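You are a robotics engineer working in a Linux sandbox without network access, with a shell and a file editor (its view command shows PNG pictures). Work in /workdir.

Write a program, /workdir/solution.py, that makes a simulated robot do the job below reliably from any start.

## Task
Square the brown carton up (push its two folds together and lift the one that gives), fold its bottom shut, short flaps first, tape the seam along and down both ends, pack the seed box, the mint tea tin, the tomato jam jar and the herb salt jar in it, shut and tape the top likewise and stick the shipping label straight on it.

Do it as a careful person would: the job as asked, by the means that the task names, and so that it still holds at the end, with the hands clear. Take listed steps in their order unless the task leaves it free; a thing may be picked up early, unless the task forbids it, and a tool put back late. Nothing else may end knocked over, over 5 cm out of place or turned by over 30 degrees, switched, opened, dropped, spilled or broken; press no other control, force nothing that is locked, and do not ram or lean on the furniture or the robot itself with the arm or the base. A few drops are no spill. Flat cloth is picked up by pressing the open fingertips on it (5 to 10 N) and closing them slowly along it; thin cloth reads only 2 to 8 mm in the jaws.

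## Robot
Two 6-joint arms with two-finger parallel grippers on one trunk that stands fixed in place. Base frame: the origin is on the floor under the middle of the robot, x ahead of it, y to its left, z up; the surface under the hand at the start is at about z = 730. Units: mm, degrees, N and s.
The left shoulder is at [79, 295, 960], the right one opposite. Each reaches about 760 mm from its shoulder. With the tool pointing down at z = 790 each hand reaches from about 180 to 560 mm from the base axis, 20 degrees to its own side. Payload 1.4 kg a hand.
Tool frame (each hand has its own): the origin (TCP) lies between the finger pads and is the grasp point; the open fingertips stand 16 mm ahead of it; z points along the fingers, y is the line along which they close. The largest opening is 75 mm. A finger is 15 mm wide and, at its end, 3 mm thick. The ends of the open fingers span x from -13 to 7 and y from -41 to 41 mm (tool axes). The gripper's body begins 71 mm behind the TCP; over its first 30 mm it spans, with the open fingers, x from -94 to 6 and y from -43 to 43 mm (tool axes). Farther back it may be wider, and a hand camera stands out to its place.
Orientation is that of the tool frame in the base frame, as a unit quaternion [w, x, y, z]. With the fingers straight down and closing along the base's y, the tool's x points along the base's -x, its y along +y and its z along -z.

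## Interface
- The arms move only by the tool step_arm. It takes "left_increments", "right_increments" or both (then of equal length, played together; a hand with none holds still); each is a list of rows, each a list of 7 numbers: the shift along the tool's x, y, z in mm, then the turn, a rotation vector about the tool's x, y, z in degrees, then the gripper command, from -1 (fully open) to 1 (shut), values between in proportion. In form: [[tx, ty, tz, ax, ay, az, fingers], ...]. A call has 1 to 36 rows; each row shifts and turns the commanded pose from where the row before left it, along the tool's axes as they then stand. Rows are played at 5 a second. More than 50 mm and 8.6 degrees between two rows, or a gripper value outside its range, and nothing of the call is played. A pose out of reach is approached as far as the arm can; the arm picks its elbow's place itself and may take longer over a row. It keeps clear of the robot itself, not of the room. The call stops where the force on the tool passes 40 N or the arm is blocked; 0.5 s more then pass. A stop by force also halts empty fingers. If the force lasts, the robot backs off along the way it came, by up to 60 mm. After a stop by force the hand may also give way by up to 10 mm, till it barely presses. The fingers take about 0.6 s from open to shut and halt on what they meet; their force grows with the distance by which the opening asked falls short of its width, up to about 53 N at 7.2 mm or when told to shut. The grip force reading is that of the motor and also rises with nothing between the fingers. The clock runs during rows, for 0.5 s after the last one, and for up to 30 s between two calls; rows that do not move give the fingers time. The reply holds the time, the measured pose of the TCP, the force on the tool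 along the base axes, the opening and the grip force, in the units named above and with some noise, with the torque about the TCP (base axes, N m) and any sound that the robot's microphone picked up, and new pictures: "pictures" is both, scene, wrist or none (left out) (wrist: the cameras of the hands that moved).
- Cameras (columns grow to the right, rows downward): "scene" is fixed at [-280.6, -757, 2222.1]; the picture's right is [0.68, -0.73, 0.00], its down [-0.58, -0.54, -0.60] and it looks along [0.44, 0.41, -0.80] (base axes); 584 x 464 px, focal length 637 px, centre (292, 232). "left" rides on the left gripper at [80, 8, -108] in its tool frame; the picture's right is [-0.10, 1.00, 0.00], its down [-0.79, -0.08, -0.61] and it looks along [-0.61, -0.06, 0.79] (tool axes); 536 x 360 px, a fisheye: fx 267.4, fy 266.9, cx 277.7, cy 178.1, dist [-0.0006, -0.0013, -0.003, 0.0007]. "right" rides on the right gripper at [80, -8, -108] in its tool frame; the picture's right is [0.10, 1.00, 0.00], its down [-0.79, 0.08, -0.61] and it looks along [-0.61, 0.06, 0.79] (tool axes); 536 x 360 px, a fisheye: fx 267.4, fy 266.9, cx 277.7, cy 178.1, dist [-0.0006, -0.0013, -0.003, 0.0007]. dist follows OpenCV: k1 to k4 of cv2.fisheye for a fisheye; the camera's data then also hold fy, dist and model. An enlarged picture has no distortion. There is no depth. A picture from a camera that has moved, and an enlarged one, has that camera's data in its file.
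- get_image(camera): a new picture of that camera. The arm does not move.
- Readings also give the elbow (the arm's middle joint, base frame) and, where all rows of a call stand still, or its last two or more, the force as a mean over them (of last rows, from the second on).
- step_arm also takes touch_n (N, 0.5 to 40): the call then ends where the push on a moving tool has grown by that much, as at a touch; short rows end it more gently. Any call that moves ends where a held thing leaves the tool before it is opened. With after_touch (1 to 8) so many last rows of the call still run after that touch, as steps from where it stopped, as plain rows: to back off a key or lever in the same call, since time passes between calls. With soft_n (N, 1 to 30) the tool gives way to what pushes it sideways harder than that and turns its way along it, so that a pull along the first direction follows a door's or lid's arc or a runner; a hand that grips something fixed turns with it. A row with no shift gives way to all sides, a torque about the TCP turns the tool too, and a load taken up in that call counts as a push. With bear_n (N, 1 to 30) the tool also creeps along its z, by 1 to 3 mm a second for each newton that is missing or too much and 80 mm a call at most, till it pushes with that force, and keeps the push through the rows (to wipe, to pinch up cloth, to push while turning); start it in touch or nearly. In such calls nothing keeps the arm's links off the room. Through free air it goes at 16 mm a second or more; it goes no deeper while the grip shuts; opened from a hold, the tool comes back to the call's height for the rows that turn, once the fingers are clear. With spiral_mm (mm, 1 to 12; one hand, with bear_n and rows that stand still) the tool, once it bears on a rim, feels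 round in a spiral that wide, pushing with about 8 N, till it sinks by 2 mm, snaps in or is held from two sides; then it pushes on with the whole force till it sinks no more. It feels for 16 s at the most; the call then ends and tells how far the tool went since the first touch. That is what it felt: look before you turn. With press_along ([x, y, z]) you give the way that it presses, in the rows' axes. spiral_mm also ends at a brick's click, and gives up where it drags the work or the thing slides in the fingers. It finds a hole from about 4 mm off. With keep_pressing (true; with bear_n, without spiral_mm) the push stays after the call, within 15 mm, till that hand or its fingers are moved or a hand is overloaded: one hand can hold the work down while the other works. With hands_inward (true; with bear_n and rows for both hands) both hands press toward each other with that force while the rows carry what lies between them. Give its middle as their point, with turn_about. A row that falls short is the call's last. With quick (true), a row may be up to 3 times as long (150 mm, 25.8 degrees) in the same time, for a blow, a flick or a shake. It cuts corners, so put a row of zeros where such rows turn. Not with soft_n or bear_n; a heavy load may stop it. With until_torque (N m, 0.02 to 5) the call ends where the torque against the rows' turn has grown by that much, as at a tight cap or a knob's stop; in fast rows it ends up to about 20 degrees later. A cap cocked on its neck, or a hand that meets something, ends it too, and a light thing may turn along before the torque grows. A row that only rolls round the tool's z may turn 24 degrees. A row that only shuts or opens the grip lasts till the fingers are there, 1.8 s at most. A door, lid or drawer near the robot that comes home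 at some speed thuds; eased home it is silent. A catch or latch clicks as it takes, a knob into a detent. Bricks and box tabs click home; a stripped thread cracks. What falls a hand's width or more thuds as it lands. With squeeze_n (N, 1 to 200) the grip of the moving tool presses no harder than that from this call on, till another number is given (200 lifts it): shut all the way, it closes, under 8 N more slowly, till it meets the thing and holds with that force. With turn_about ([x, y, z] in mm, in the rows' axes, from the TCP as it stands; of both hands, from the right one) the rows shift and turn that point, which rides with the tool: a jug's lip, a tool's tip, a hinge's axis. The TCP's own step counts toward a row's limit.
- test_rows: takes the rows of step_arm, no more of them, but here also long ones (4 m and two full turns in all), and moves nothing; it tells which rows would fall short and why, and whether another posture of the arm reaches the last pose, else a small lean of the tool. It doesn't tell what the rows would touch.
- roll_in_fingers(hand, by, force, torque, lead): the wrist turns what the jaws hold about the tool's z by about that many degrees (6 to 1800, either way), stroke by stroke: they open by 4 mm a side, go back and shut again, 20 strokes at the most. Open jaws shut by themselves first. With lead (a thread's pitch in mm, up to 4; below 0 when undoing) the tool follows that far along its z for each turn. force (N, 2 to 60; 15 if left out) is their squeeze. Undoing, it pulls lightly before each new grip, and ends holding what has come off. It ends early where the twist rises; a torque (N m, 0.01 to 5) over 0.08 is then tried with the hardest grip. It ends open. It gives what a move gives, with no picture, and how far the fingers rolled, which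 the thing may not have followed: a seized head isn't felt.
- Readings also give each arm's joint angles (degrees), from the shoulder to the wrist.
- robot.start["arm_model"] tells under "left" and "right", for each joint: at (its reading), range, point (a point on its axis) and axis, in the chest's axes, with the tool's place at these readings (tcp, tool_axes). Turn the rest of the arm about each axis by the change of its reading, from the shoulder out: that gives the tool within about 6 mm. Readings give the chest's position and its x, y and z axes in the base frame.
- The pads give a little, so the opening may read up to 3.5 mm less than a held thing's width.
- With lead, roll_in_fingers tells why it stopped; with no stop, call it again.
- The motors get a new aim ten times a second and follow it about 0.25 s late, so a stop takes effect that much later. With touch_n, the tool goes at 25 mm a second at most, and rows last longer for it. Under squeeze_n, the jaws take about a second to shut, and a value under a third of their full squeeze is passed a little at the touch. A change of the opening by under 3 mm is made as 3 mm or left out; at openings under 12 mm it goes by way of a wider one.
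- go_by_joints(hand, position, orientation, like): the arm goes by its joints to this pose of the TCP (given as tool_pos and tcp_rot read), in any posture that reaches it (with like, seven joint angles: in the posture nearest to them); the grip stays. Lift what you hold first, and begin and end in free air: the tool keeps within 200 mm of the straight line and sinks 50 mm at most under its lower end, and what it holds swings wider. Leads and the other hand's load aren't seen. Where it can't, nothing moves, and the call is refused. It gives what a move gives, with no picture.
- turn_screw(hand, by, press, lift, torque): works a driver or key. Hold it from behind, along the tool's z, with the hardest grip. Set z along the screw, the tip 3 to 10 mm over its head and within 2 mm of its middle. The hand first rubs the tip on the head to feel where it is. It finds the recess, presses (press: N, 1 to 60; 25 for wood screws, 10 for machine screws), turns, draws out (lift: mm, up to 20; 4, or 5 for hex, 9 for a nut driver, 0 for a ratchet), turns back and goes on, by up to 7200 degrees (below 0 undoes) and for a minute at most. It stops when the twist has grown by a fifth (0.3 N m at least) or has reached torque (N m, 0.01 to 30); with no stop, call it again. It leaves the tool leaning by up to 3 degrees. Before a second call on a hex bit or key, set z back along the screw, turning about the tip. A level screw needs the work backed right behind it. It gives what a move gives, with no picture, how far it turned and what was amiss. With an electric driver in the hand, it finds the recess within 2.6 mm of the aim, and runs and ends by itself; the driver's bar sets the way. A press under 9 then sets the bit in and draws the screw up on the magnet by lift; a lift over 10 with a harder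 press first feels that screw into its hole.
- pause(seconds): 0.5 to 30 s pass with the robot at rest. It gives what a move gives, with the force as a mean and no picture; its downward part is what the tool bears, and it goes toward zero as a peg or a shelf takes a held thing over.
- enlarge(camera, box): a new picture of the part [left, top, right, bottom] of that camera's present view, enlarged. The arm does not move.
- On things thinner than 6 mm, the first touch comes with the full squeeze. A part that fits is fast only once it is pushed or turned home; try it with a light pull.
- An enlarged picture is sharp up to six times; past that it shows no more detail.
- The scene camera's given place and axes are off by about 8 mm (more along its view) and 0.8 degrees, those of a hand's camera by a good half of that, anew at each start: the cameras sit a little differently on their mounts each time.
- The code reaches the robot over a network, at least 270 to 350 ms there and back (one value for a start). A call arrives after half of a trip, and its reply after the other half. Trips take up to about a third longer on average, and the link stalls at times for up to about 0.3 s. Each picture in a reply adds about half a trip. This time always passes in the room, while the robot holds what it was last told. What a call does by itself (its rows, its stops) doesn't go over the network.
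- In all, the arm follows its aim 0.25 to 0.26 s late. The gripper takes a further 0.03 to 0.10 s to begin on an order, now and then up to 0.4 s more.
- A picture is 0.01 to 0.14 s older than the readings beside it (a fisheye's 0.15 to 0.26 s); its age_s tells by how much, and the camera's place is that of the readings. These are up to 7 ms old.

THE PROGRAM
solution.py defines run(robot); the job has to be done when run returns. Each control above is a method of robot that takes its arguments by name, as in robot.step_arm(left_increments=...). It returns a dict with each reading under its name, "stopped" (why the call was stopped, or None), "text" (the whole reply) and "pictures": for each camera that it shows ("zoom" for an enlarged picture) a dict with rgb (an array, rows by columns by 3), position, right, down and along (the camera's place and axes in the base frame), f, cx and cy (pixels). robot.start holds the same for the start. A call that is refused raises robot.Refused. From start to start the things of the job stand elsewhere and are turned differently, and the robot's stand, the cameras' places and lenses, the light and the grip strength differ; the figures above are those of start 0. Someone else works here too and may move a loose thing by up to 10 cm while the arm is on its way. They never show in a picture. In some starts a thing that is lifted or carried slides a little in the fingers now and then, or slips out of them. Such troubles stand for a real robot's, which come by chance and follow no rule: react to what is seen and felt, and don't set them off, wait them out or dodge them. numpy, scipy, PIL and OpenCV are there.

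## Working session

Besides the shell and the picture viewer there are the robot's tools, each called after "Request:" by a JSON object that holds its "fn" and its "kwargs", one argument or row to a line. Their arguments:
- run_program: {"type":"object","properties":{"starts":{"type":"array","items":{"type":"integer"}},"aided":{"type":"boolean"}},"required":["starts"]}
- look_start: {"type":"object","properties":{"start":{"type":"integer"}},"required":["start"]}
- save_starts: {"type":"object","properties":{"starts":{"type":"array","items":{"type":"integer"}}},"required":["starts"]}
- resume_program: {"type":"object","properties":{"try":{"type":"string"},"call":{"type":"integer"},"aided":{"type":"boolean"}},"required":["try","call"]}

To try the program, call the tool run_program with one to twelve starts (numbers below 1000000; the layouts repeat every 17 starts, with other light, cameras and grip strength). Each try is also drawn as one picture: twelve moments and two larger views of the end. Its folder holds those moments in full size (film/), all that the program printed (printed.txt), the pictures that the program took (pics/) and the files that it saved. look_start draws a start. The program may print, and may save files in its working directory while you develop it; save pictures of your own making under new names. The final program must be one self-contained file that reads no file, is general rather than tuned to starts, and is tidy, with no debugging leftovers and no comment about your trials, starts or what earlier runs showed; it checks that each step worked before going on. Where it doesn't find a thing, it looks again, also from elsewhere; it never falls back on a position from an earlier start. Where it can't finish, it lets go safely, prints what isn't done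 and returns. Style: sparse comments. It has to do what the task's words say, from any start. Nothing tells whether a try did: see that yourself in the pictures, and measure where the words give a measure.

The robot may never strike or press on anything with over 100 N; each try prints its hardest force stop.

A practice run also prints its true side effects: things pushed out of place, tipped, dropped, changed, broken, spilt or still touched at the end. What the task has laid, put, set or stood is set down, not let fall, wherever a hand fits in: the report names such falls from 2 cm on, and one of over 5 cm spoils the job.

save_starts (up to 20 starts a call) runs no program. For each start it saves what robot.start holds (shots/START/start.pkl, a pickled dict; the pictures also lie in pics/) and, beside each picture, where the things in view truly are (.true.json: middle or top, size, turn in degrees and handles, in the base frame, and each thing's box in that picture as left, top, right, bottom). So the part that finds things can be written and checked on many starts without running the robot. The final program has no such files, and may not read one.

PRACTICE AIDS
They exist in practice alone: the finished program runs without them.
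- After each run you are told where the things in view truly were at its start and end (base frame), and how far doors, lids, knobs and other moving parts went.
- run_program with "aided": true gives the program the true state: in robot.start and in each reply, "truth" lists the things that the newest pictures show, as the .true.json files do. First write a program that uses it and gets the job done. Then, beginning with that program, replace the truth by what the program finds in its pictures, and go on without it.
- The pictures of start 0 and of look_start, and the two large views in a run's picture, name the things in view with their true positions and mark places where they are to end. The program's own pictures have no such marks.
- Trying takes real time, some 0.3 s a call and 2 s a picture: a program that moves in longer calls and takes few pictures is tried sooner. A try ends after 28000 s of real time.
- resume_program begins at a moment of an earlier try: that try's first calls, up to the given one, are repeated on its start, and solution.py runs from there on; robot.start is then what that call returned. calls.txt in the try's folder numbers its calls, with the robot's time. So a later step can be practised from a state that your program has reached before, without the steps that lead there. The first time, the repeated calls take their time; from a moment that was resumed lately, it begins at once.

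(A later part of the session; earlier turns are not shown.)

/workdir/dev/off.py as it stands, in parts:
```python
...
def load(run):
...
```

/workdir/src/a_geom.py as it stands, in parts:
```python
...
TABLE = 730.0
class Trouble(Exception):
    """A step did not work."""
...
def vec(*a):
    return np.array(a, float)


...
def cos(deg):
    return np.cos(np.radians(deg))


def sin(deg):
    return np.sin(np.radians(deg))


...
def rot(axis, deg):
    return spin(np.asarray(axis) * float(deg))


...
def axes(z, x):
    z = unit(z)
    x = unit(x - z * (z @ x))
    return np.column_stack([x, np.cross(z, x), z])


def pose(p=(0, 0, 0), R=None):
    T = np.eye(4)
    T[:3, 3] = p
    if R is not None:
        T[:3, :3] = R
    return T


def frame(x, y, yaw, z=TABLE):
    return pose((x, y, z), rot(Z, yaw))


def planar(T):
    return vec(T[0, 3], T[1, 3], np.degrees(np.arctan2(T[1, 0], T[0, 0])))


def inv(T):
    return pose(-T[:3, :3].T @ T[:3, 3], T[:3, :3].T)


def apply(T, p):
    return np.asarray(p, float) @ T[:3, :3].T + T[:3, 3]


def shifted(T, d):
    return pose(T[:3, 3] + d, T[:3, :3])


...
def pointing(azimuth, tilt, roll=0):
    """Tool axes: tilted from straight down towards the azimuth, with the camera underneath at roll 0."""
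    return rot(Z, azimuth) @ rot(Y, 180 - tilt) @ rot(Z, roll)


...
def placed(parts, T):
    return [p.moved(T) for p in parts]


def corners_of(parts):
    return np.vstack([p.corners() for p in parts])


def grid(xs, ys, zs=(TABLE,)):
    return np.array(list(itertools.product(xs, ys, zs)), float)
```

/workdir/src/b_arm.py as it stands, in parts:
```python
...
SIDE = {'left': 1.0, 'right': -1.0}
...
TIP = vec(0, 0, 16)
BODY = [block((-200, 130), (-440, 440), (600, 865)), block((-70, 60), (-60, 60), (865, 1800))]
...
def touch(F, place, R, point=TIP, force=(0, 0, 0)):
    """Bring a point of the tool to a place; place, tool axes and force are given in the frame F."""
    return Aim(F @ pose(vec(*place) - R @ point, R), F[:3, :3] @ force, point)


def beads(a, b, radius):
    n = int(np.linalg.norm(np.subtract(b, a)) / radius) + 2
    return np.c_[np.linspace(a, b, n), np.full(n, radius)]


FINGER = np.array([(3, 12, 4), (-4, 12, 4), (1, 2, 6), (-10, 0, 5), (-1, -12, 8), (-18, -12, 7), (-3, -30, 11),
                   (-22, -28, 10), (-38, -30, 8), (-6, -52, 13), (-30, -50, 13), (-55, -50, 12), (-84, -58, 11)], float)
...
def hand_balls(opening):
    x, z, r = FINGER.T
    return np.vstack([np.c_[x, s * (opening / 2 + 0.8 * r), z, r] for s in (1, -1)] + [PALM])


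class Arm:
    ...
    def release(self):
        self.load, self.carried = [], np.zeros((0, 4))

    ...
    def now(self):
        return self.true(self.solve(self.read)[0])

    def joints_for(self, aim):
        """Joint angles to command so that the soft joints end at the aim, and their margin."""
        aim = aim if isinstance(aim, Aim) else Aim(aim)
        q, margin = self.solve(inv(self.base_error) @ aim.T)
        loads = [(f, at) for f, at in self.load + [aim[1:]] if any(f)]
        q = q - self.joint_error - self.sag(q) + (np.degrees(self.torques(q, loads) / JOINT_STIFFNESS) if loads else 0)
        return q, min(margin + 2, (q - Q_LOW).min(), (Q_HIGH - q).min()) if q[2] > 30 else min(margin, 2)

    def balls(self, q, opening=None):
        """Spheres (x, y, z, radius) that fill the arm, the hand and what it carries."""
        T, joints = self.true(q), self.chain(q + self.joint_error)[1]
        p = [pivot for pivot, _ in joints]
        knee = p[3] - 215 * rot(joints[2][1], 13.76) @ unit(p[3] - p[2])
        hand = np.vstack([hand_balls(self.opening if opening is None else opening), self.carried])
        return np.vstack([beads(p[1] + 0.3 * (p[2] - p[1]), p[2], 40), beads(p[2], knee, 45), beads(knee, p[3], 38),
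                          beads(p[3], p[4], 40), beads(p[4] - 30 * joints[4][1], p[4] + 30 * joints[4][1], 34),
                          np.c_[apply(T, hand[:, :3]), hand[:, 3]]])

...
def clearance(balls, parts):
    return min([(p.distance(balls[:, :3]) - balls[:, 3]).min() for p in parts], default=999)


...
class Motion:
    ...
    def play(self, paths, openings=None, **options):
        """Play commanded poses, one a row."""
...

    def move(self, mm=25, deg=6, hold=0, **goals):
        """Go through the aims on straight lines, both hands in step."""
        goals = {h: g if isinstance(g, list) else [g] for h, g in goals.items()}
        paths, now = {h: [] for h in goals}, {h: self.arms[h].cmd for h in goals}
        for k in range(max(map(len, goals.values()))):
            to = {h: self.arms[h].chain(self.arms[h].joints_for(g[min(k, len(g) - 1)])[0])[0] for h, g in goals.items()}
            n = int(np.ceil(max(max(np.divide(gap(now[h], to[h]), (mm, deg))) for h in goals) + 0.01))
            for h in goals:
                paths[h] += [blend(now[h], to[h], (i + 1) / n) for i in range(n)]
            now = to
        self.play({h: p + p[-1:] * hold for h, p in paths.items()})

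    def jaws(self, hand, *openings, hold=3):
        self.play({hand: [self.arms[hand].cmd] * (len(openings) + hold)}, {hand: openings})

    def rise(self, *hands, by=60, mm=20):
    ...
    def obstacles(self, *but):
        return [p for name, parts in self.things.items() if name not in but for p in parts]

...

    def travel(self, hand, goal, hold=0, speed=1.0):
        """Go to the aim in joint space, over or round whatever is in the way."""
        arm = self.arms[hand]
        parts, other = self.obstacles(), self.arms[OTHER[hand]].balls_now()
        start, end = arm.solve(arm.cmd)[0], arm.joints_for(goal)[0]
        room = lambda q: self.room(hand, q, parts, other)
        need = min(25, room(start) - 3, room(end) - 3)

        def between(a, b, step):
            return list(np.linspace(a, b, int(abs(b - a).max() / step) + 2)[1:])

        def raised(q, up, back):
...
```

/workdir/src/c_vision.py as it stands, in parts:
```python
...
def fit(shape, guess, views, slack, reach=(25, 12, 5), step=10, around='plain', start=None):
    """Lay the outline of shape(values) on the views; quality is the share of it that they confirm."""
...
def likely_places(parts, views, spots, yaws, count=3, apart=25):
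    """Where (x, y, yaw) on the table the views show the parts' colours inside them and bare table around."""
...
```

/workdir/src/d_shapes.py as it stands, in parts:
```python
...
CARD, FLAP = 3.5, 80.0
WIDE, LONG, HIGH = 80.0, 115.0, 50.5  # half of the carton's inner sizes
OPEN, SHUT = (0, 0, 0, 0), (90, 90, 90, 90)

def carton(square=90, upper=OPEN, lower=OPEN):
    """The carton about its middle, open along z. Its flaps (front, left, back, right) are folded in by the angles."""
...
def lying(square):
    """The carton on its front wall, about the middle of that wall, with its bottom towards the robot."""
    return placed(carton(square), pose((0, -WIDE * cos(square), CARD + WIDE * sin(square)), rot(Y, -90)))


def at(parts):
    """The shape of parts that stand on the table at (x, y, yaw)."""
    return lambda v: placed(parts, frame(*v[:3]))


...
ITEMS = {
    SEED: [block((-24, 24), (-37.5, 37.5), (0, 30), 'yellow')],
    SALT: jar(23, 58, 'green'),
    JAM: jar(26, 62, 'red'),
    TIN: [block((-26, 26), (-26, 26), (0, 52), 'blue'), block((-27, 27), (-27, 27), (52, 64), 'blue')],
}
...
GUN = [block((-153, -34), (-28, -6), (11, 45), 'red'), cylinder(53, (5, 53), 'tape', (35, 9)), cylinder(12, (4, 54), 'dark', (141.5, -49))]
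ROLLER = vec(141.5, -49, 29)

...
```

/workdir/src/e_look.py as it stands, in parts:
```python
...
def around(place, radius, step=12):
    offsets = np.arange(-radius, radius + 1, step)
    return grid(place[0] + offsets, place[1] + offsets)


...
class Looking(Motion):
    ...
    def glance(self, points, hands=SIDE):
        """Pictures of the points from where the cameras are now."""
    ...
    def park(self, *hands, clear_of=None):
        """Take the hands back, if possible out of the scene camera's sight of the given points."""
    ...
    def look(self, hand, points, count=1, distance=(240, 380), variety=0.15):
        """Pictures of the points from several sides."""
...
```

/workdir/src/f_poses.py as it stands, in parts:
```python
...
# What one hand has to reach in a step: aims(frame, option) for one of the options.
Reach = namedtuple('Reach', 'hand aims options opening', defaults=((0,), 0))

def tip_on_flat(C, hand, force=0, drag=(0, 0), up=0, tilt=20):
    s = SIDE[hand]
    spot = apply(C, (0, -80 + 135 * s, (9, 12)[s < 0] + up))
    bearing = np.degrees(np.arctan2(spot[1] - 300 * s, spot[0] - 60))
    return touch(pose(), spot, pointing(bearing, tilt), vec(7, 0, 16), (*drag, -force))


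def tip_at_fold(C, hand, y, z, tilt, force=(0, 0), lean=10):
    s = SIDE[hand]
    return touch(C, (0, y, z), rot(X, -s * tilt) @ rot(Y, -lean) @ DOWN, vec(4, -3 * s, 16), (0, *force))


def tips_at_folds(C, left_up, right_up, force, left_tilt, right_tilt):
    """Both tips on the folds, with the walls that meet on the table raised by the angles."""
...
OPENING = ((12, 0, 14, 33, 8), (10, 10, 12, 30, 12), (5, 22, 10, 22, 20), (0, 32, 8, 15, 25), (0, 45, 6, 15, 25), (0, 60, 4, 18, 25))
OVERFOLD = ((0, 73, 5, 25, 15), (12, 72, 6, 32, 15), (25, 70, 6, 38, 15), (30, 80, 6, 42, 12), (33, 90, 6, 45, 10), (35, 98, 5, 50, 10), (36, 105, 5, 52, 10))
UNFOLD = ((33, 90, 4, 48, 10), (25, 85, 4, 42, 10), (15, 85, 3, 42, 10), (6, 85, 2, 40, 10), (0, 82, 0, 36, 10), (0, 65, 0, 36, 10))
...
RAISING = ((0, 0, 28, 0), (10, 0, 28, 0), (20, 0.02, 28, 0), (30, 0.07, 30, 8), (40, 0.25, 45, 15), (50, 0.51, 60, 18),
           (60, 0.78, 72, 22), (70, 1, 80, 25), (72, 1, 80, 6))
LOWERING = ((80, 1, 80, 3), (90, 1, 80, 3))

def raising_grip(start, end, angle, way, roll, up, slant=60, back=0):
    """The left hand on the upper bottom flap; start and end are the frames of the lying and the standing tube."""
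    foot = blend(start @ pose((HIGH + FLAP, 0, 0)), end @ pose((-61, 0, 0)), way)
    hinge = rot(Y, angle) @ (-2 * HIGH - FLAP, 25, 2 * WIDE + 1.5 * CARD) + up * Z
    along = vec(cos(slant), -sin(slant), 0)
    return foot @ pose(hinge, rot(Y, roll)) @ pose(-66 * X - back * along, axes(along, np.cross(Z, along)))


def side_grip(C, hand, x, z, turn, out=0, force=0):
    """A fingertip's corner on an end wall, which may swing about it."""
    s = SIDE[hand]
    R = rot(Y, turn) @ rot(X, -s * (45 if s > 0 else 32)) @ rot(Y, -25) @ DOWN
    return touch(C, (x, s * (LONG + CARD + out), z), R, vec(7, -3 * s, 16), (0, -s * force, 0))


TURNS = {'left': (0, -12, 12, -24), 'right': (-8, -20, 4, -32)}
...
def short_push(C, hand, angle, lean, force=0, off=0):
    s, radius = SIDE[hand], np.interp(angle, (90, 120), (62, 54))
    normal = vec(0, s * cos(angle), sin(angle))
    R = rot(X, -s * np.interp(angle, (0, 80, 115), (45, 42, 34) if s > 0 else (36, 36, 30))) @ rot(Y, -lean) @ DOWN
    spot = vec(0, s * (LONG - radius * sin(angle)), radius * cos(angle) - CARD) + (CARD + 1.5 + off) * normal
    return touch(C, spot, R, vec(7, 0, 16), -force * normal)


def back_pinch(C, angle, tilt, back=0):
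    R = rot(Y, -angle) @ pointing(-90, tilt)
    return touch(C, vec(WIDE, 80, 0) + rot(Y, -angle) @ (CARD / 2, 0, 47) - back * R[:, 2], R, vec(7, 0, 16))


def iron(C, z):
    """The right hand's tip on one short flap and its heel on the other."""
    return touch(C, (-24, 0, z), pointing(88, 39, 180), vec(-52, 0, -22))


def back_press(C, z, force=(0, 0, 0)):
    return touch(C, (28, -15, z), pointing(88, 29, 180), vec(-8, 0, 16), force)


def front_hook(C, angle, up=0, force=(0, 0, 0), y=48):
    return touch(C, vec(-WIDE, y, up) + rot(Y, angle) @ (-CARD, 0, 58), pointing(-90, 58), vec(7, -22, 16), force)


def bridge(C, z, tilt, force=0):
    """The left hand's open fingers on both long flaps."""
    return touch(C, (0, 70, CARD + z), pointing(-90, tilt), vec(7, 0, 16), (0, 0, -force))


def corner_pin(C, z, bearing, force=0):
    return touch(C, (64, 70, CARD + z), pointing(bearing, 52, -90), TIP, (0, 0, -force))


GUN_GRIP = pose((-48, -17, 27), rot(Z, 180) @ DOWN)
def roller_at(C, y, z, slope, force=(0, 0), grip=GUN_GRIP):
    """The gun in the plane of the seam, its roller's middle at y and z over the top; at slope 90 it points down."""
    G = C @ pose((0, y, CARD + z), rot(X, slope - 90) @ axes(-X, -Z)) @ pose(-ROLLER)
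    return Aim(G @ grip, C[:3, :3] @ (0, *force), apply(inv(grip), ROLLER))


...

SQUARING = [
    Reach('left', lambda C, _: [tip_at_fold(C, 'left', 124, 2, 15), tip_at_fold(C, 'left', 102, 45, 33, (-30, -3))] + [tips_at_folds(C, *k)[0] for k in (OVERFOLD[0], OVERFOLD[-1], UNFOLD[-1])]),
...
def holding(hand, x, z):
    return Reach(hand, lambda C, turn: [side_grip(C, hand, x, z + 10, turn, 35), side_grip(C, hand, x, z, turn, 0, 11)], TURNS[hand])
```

View /workdir/dev/v/a.png

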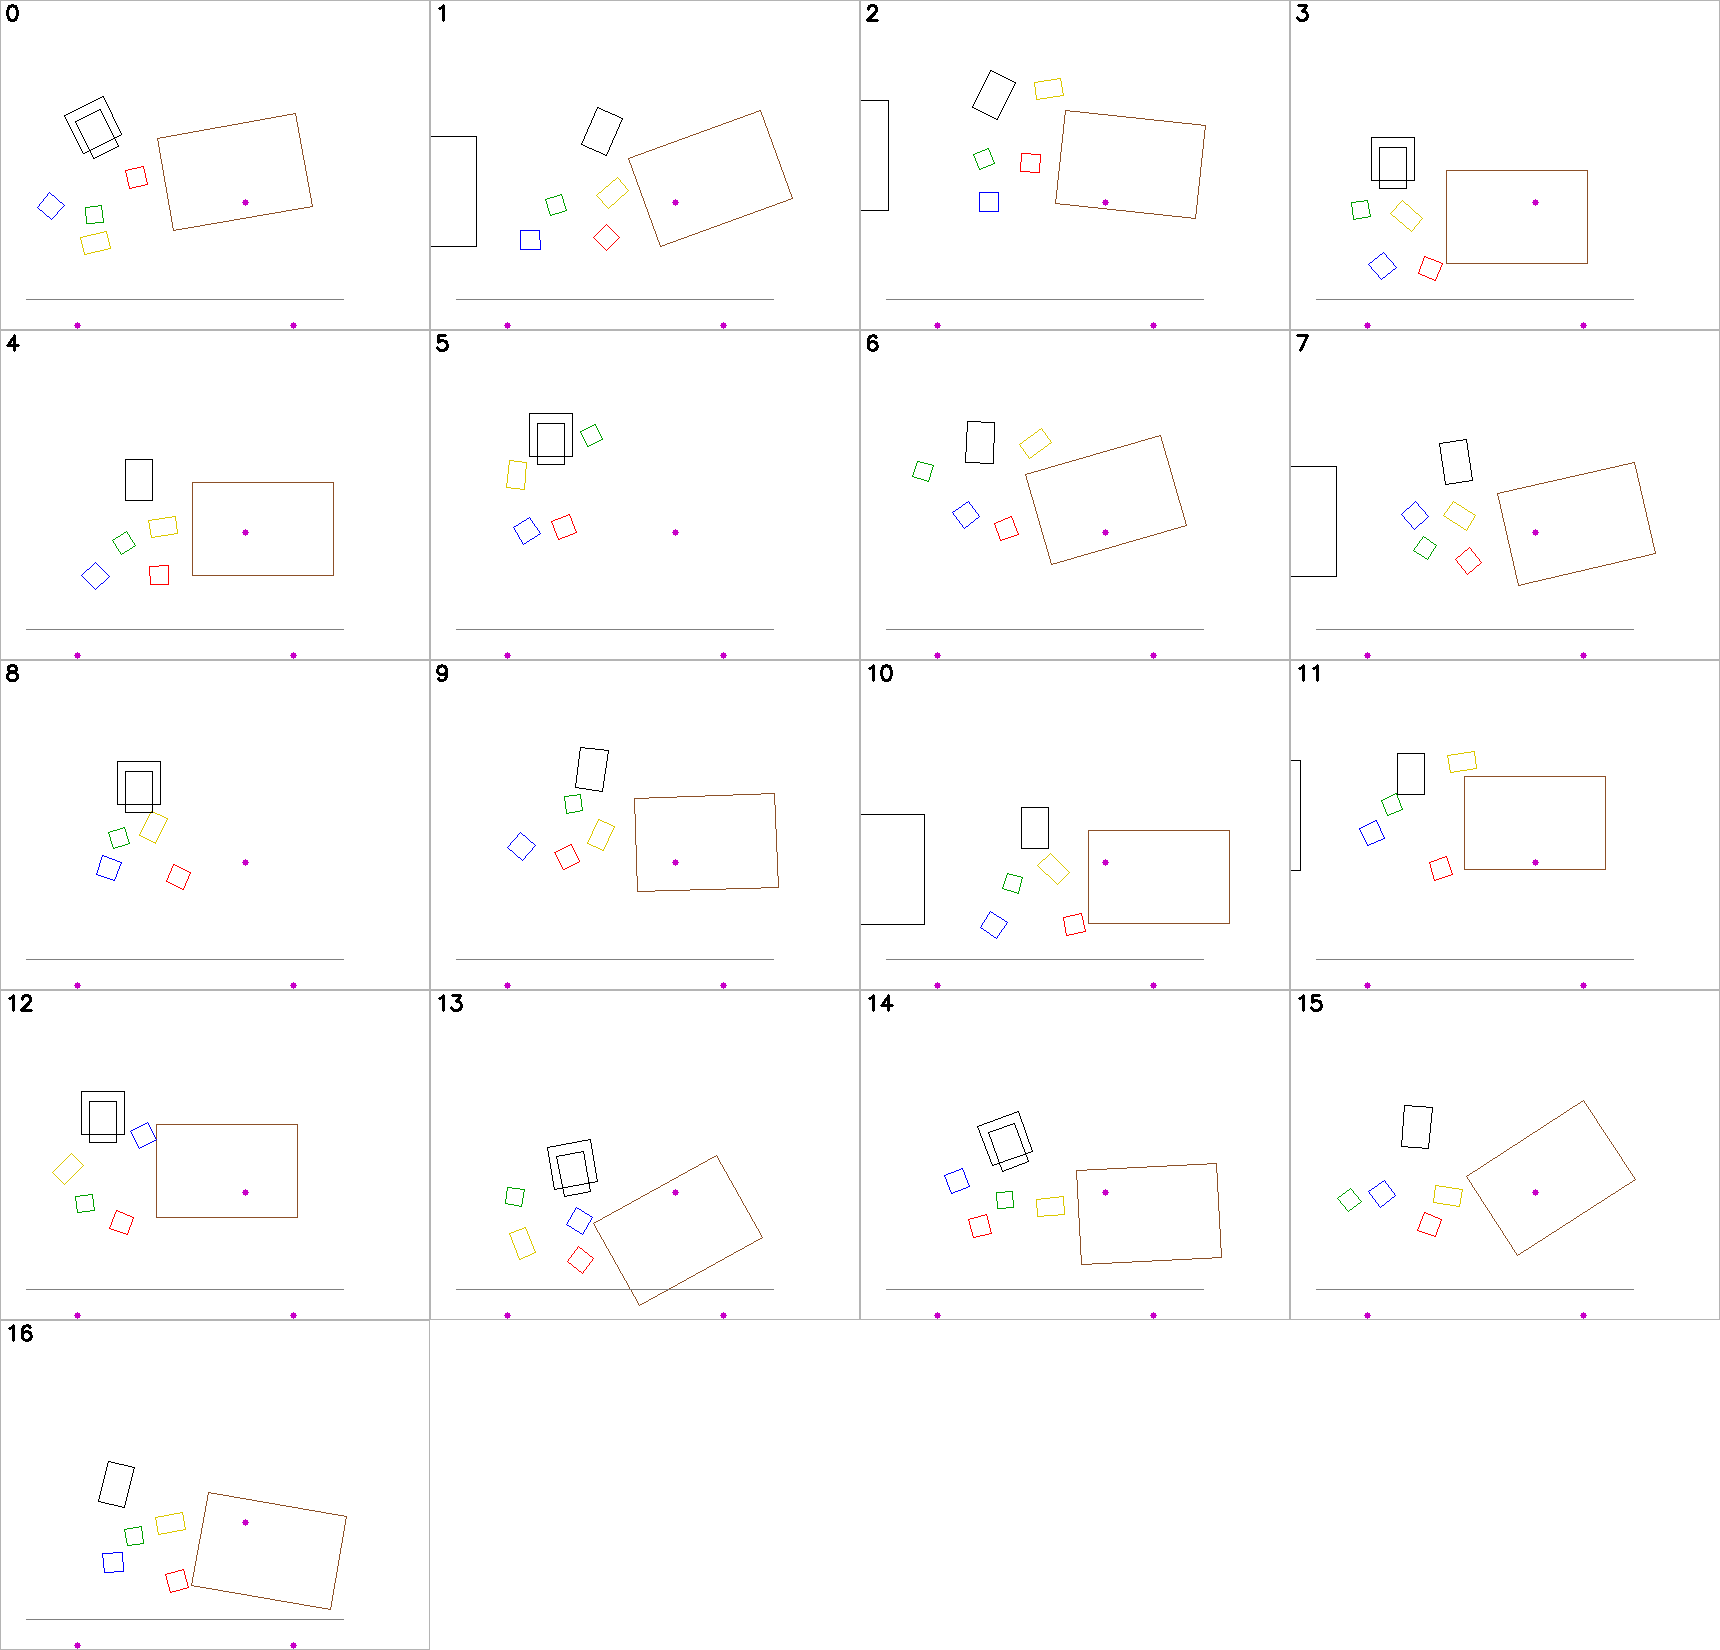

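```bash
cd /workdir; python3 - <<'E'
import re
def sub(f,a,b):
    s=open(f).read(); assert s.count(a)==1,(f,a,s.count(a)); open(f,'w').write(s.replace(a,b))
f='src/b_arm.py'
sub(f,'''    def balls(self, q, opening=None):''','''    def balls(self, q, opening=None, carried=None):''')
sub(f,'''        hand = np.vstack([hand_balls(self.opening if opening is None else opening), self.carried])''','''        hand = np.vstack([hand_balls(self.opening if opening is None else opening), self.carried if carried is None else carried])''')
sub(f,'''        return np.vstack([beads(p[1] + 0.3''','''        return np.vstack([beads(p[1] + 0.3''')
sub(f,'''                          np.c_[apply(T, hand[:, :3]), hand[:, 3]]])''','''                          balls_at(T, hand)])''')
sub(f,'''FINGER = np''','''def balls_at(T, balls):
    return np.c_[apply(T, balls[:, :3]), balls[:, 3]]


EMPTY = np.zeros((0, 4))
FINGER = np''')
sub(f,'''self.load, self.carried = [], np.zeros((0, 4))''','''self.load, self.carried = [], EMPTY''')
sub(f,'''    def jaws(self, hand, *openings, hold=3):
        self.play({hand: [self.arms[hand].cmd] * (len(openings) + hold)}, {hand: openings})
''','''    def jaws(self, hand, *openings, hold=3, **options):
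        self.play({hand: [self.arms[hand].cmd] * (len(openings) + hold)}, {hand: openings}, **options)
''')
sub(f,'''    def move(self, mm=25, deg=6, hold=0, **goals):
        """Go through the aims on straight lines, both hands in step."""''','''    def tip(self, hand, point=TIP):
        return apply(self.arms[hand].now(), point)

    def move(self, mm=25, deg=6, hold=0, openings=None, **goals):
        """Go through the aims on straight lines, both hands in step."""''')
sub(f,'''        self.play({h: p + p[-1:] * hold for h, p in paths.items()})''','''        self.play({h: p + p[-1:] * hold for h, p in paths.items()}, openings)''')
sub(f,'''    def travel(self, hand, goal, hold=0, speed=1.0):
        """Go to the aim in joint space, over or round whatever is in the way."""
        arm = self.arms[hand]
''','''    def travel(self, hand, goal, opening=None, hold=0, speed=1.0):
        """Go to the aim in joint space, over or round whatever is in the way."""
        arm = self.arms[hand]
        arm.opening = arm.opening if opening is None else opening
''')
f='src/d_shapes.py'
sub(f,'''def at(parts):''','''def on_side(v):
    return placed(lying(v[3]), frame(*v[:3]))


ON_FLAPS, ON_BOTTOM = 2 * HIGH + FLAP, 2 * HIGH + CARD  # heights of the upper creases


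def standing(top):
    """The shape of the carton on end at (x, y, yaw, square, four flap angles)."""
    return lambda v: placed(carton(v[3], v[4:], OPEN if top == ON_FLAPS else SHUT), frame(*v[:3], TABLE + top - HIGH))


def at(parts):''')
sub(f,'''OPEN, SHUT = (0, 0, 0, 0), (90, 90, 90, 90)''','''OPEN, BEGUN, TENT, SHUT = (0, 0, 0, 0), (0, 65, 0, 65), (52, 88, 52, 88), (90, 90, 90, 90)''')
sub(f,'''ROLLER = vec''','''GUN_BALLS = np.vstack([beads((-140, -17, 28), (-30, -17, 28), 18), beads((75, -35, 29), (135, -42, 29), 24),
                       [(35 + 28 * cos(a), 9 + 28 * sin(a), 29, 27) for a in range(0, 360, 45)]])
ROLLER = vec''')
f='src/f_poses.py'
sub(f,'''Reach = namedtuple('Reach', 'hand aims options opening', defaults=((0,), 0))''','''Reach = namedtuple('Reach', 'hand aims options opening carried', defaults=((0,), 0, EMPTY))''')
sub(f,'''def raising_grip(start, end, angle, way, roll, up, slant=60, back=0):''','''def slanted(slant, back):
    along = vec(cos(slant), -sin(slant), 0)
    return pose(-back * along, axes(along, np.cross(Z, along)))


def raising_entry(C, slant, back=0):
    return C @ pose((-117, 25, 2 * WIDE + 1.5 * CARD), rot(Y, 28)) @ slanted(slant, back)


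def raising_grip(start, end, angle, way, roll, up, slant, back=0):''')
sub(f,'''    along = vec(cos(slant), -sin(slant), 0)
    return foot @ pose(hinge, rot(Y, roll)) @ pose(-66 * X - back * along, axes(along, np.cross(Z, along)))''','''    return foot @ pose(hinge, rot(Y, roll)) @ pose(-66 * X) @ slanted(slant, back)''')
sub(f,'''def back_pinch(C, angle, tilt, back=0):
    R = rot(Y, -angle) @ pointing(-90, tilt)
    return touch(C, vec(WIDE, 80, 0) + rot(Y, -angle) @ (CARD / 2, 0, 47) - back * R[:, 2], R, vec(7, 0, 16))''','''def back_pinch(C, angle, tilt, back=0, up=0):
    R = rot(Y, -angle) @ pointing(-90, tilt)
    return touch(C, vec(WIDE, 80, up) + rot(Y, -angle) @ (CARD / 2, 0, 47) - back * R[:, 2], R, vec(7, 0, 16))''')
s=open(f).read(); s=s[:s.index('SQUARING = [')]
s+='''def holding(hand, *grips):
    return Reach(hand, lambda C, turn: [side_grip(C, hand, x, z, turn, *k) for x, z in grips for k in ((30,), (0, 11))], TURNS[hand])


SLANTS = (60, 68, 52, 76)
SQUARED = pose((-2, -28, 0))  # how the wall on the table moves while the carton is opened
PIVOTS = (((-50, -62), (-40, -31), (-15, 4), (-5, 14), (-5, -48)), ((-27, -98), (-15, -66), (0, -43), (0, -87)))

SLIDING = [Reach(h, lambda C, tilt, h=h: [tip_on_flat(C, h, 8, tilt=tilt), tip_on_flat(C, h, up=60, tilt=tilt)], (20, 28)) for h in SIDE]
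TAKING_UP = Reach('left', lambda C, slant: [raising_entry(C, slant, 70), raising_entry(C, slant), raising_grip(C, C, *RAISING[3], slant)], SLANTS, 75)
PUTTING_DOWN = Reach('left', lambda C, slant: [raising_grip(shifted(C, -ON_FLAPS * Z), shifted(C, -ON_FLAPS * Z), *k, slant) for k in (RAISING[-2], LOWERING[-1])], SLANTS, 45)
SHORT_FLAPS = {h: Reach(h, lambda C, lean, h=h: [short_push(C, h, a, lean, 5 * (a > 0)) for a in (-20, 30, 80, 115)], (25, 18, 32)) for h in SIDE}
PINCHING = Reach('left', lambda C, tilt: [back_pinch(C, a, tilt, b) for a, b in ((-4, 50), (0, 0), (45, 0), (76, 0), (76, 45))], (75, 82, 68, 88), 10)
IRONING = Reach('right', lambda C, _: [iron(C, 100), iron(C, -8), back_press(C, 70), back_press(C, CARD, (-3, 0, -24))])
HOOKING = Reach('left', lambda C, _: [front_hook(C, -10, 45), front_hook(C, 20, 0, (6, 0, -3)), front_hook(C, 90, 0, (0, 0, -20))], (0,), 44)
BRIDGING = Reach('left', lambda C, tilt: [bridge(C, 70, tilt), bridge(C, 0, tilt, 21)], (32, 40, 48, 24), 60)
PINNING = Reach('left', lambda C, bearing: [corner_pin(C, 40, bearing), corner_pin(C, 2, bearing, 14)], (-140, -130, -150))
ROLLING = Reach('right', lambda C, _: [roller_at(C, *k) for k in ((130, -58, 38, (-5, -3)), (-170, -40, 120), (-130, -55, 120, (6, 0)), (-100, 12, 85, (0, -9)),
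                                                               (135, 12, 38, (3, -5)), (160, -40, 54))], (0,), 22, balls_at(inv(GUN_GRIP), GUN_BALLS))
CARRYING = {h: holding(h, (0, -34)) for h in SIDE}
TURNING = {h: holding(h, PIVOTS[0][0], PIVOTS[0][3], PIVOTS[1][0]) for h in SIDE}

# What a step asks of the carton's place: the hands' reach, the room on the table and how far it may stand over the edge.
Task = namedtuple('Task', 'reaches yaws xs ys overhang', defaults=((-84, 84), (-119, 119), -8))
SQUARING = Task([
    Reach('left', lambda C, slant: TAKING_UP.aims(C @ SQUARED, slant), SLANTS, 75),
    Reach('left', lambda C, _: [tip_at_fold(C, 'left', 124, 2, 15), tip_at_fold(C, 'left', 102, 45, 33, (-30, -3))] + [tips_at_folds(C, *k)[0] for k in (OVERFOLD[0], OVERFOLD[-1], UNFOLD[-1])]),
    Reach('right', lambda C, _: [tip_at_fold(C, 'right', -283, 0, 8), tip_at_fold(C, 'right', -283, 0, 8, (20, -12))] + [tips_at_folds(C, *k)[1] for k in (OPENING[3], OVERFOLD[-1])]),
], (0, -8, 8, 16), (-131, 131), (-275, 115), 30)
FOLDING = Task([PINCHING, IRONING, HOOKING, *SHORT_FLAPS.values(), *CARRYING.values()], (0, -8, 8))
STANDING_UP = FOLDING._replace(reaches=FOLDING.reaches + [PUTTING_DOWN])
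TAPING = Task([ROLLING, PINNING, BRIDGING, *CARRYING.values()], (36, 30, 42))
TURNING_OVER = Task([*TURNING.values(), *CARRYING.values()], (0, -8, 8, 16), (-135, 115), overhang=30)


'''
open(f,'w').write(s)
E
cat > src/g_plan.py <<'E'
# ---------------------------------------------------------------- where to work

AMPLE, ENOUGH = 8.0, 3.0  # degrees from the joints' limits, or half the mm from other things


def footprint(task, place):
    spots = grid(np.linspace(*task.xs, 9), np.linspace(*task.ys, 13), [15])
    return np.c_[apply(frame(*place), spots), np.zeros(len(spots))]


def distance(a, b):
    return np.linalg.norm((np.subtract(a[:3], b[:3])) * (1, 1, 2))


class Planning(Looking):
    top = 0

    def ease(self, reach, C, parts=(), floor=-np.inf):
        """How well a hand reaches its aims, with the best of the options, and that option."""
        arm, best = self.arms[reach.hand], (floor, None)
        for option in reach.options:
            least = AMPLE
            for aim in reach.aims(C, option):
                q, margin = arm.joints_for(aim)
                least = min(least, margin)
                if least > best[0]:
                    least = min(least, clearance(arm.balls(q, reach.opening, reach.carried), [*parts, *BODY]) / 2)
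                if least <= best[0]:
                    break
            best = max(best, (least, option), key=lambda b: b[0])
            if least == AMPLE:
                break
        return best

    def option(self, reach, C):
        return self.ease(reach, C, self.obstacles('carton'))[1]

    def suited(self, task, top, place, parts, floor=-np.inf):
        ground = footprint(task, place)
        least = min(AMPLE, clearance(ground, parts) / 2, ENOUGH + (ground[:, 0].min() + task.overhang - self.edge) / 2)
        for reach in task.reaches:
            if least > floor:
                least = min(least, self.ease(reach, frame(*place, TABLE + top), parts, floor)[0])
        return least

    def place_for(self, task, top, here, parts, stay=True):
        """The nearest place that suits the task well."""
        if stay and self.suited(task, top, here[:3], parts, ENOUGH - 1) >= ENOUGH:
            return vec(*here[:3])
        best = -np.inf, None
        for place in sorted(grid(range(320, 541, 15), range(-270, 1, 15), task.yaws), key=lambda p: distance(p, here)):
            cost = distance(place, here) / 45
            if AMPLE - cost > best[0]:
                best = max(best, (self.suited(task, top, place, parts, best[0] + cost) - cost, place), key=lambda b: b[0])
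        return best[1]

    def sweep(self, task, top, place, parts):
        """Spheres that fill what the carton and the arms take up in a task."""
        C, balls = frame(*place, TABLE + top), [footprint(task, place)]
        for reach in task.reaches:
            arm = self.arms[reach.hand]
            balls += [arm.balls(arm.joints_for(aim)[0], reach.opening, reach.carried) for aim in reach.aims(C, self.ease(reach, C, parts)[1])]
        return np.vstack(balls)

    def fixtures(self, task):
        return self.obstacles('carton', *ITEMS, *['gun'] * (task is TAPING))

    def work_room(self):
        """Plan where the carton is to be in each step, as if the items were not there."""
        here, self.plan, balls = self.known['carton'].place, {}, []
        for task, top in ((SQUARING, 0), (STANDING_UP, ON_FLAPS), (TAPING, ON_FLAPS), (TURNING_OVER, ON_FLAPS), (FOLDING, ON_BOTTOM), (TAPING, ON_BOTTOM)):
            place = self.place_for(task, top, here, self.fixtures(task), task is SQUARING)
            balls += [self.sweep(task, top, place, self.fixtures(task)), footprint(task, (here + place) / 2)]
            self.plan[id(task), top] = place
            here = planar(frame(*place) @ SQUARED) if task is SQUARING else place
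        balls = np.vstack(balls)
        return balls[balls[:, 2] - balls[:, 3] < TABLE + 110]

    def locate(self, shape, guesses, slack, hands=()):
        """Find the carton again; the guesses are the states in which it may be."""
        points = corners_of(shape(guesses[0]))
        self.things['carton'] = shape(guesses[0])
        self.park(*(h for h in SIDE if not len(self.arms[h].carried)), clear_of=points)
        views, spare = self.glance(points), [h for h in ('right', 'left', 'right', 'left') if not len(self.arms[h].carried)]
        for hand in hands:
            views += self.look(hand, points, 1, (300, 420))
        starts = list(guesses)
        while True:
            found = max((fit(shape, g, views, slack) for g in starts), key=lambda f: f.quality * f.points)
            if found.quality > 0.62 and (found.doubt[:3] < (2, 2, 1.5)).all() or not spare:
                break
            views += self.look(spare.pop(0), points, 1, (320, 450))
            x, y, yaw = guesses[0][:3]
            starts = [found.values] + [np.r_[place, g[3:]] for g in guesses for place in likely_places(
                shape(np.r_[0, 0, 0, g[3:]]) and placed(shape(np.r_[0, 0, 0, g[3:]]), pose(-TABLE * Z)), views, around((x, y), 120, 15), yaw + np.arange(-32, 33, 8), 2)]
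        if found.quality < 0.45:
            raise Trouble('the carton is not as it should be')
        self.things['carton'], self.box = shape(found.values), found.values
        return found.values

    def locate_standing(self, place, *flaps, hands=()):
        slack = (20, 20, 8, 5, 12, 12, 12, 12)
        return self.locate(standing(self.top), [np.r_[place[:3], 90, f] for f in flaps], slack, hands)

    def crease_frame(self):
        return frame(*self.box[:3], TABLE + self.top)


E
sed -i 's/                shape(np.r_\[0, 0, 0, g\[3:\]\]) and placed/                placed/' src/g_plan.py
python3 - <<'E'
import pickle,glob
for s in (4,2,6,10,13,15):
    st,L=pickle.load(open(f'/workdir/runs/060_start{s}/log.pkl','rb')); T={}
    for n,k,r in L: T.update({t['name']:t for t in r.get('truth',[])})
    print(s,[(n,t['centre'],t['yaw'],t.get('size'),t.get('tilt')) for n,t in T.items() if any(k in n for k in('gun','leaflet','tray','wood'))])
E
```

```text
4 [('red tape gun', [444.0, -550.0, 759.0], 5.0, [307.0, 125.0, 58.0], 0), ('wooden tray', [430.0, 546.0, 747.0], -90.0, [225.0, 305.0, 35.0], 0)]
2 [('red tape gun', [596.0, -534.0, 759.0], -11.0, [307.0, 125.0, 58.0], 0), ('wooden tray', [530.0, 546.0, 747.0], -90.0, [225.0, 305.0, 35.0], 0)]
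6 [('red tape gun', [556.0, -453.0, 759.0], -3.0, [307.0, 125.0, 58.0], 0), ('wooden tray', [530.0, 596.0, 747.0], -90.0, [225.0, 305.0, 35.0], 0)]
10 [('wooden tray', [380.0, 446.0, 747.0], -90.0, [225.0, 305.0, 35.0], 0), ('red tape gun', [394.0, -650.0, 759.0], 5.0, [307.0, 125.0, 58.0], 0)]
13 [('wooden tray', [330.0, 546.0, 747.0], -90.0, [225.0, 305.0, 35.0], 0), ('red tape gun', [345.0, -527.0, 759.0], 22.0, [307.0, 125.0, 58.0], 0), ('leaflet', [653.0, -190.0, 863.0], -93.0, [420.0, 193.0, 265.0], 0)]
15 [('red tape gun', [505.0, -469.0, 759.0], -4.0, [307.0, 125.0, 58.0], 0), ('wooden tray', [430.0, 596.0, 747.0], -90.0, [225.0, 305.0, 35.0], 0), ('leaflet', [754.0, -135.0, 863.0], -88.0, [420.0, 193.0, 265.0], 0)]
```

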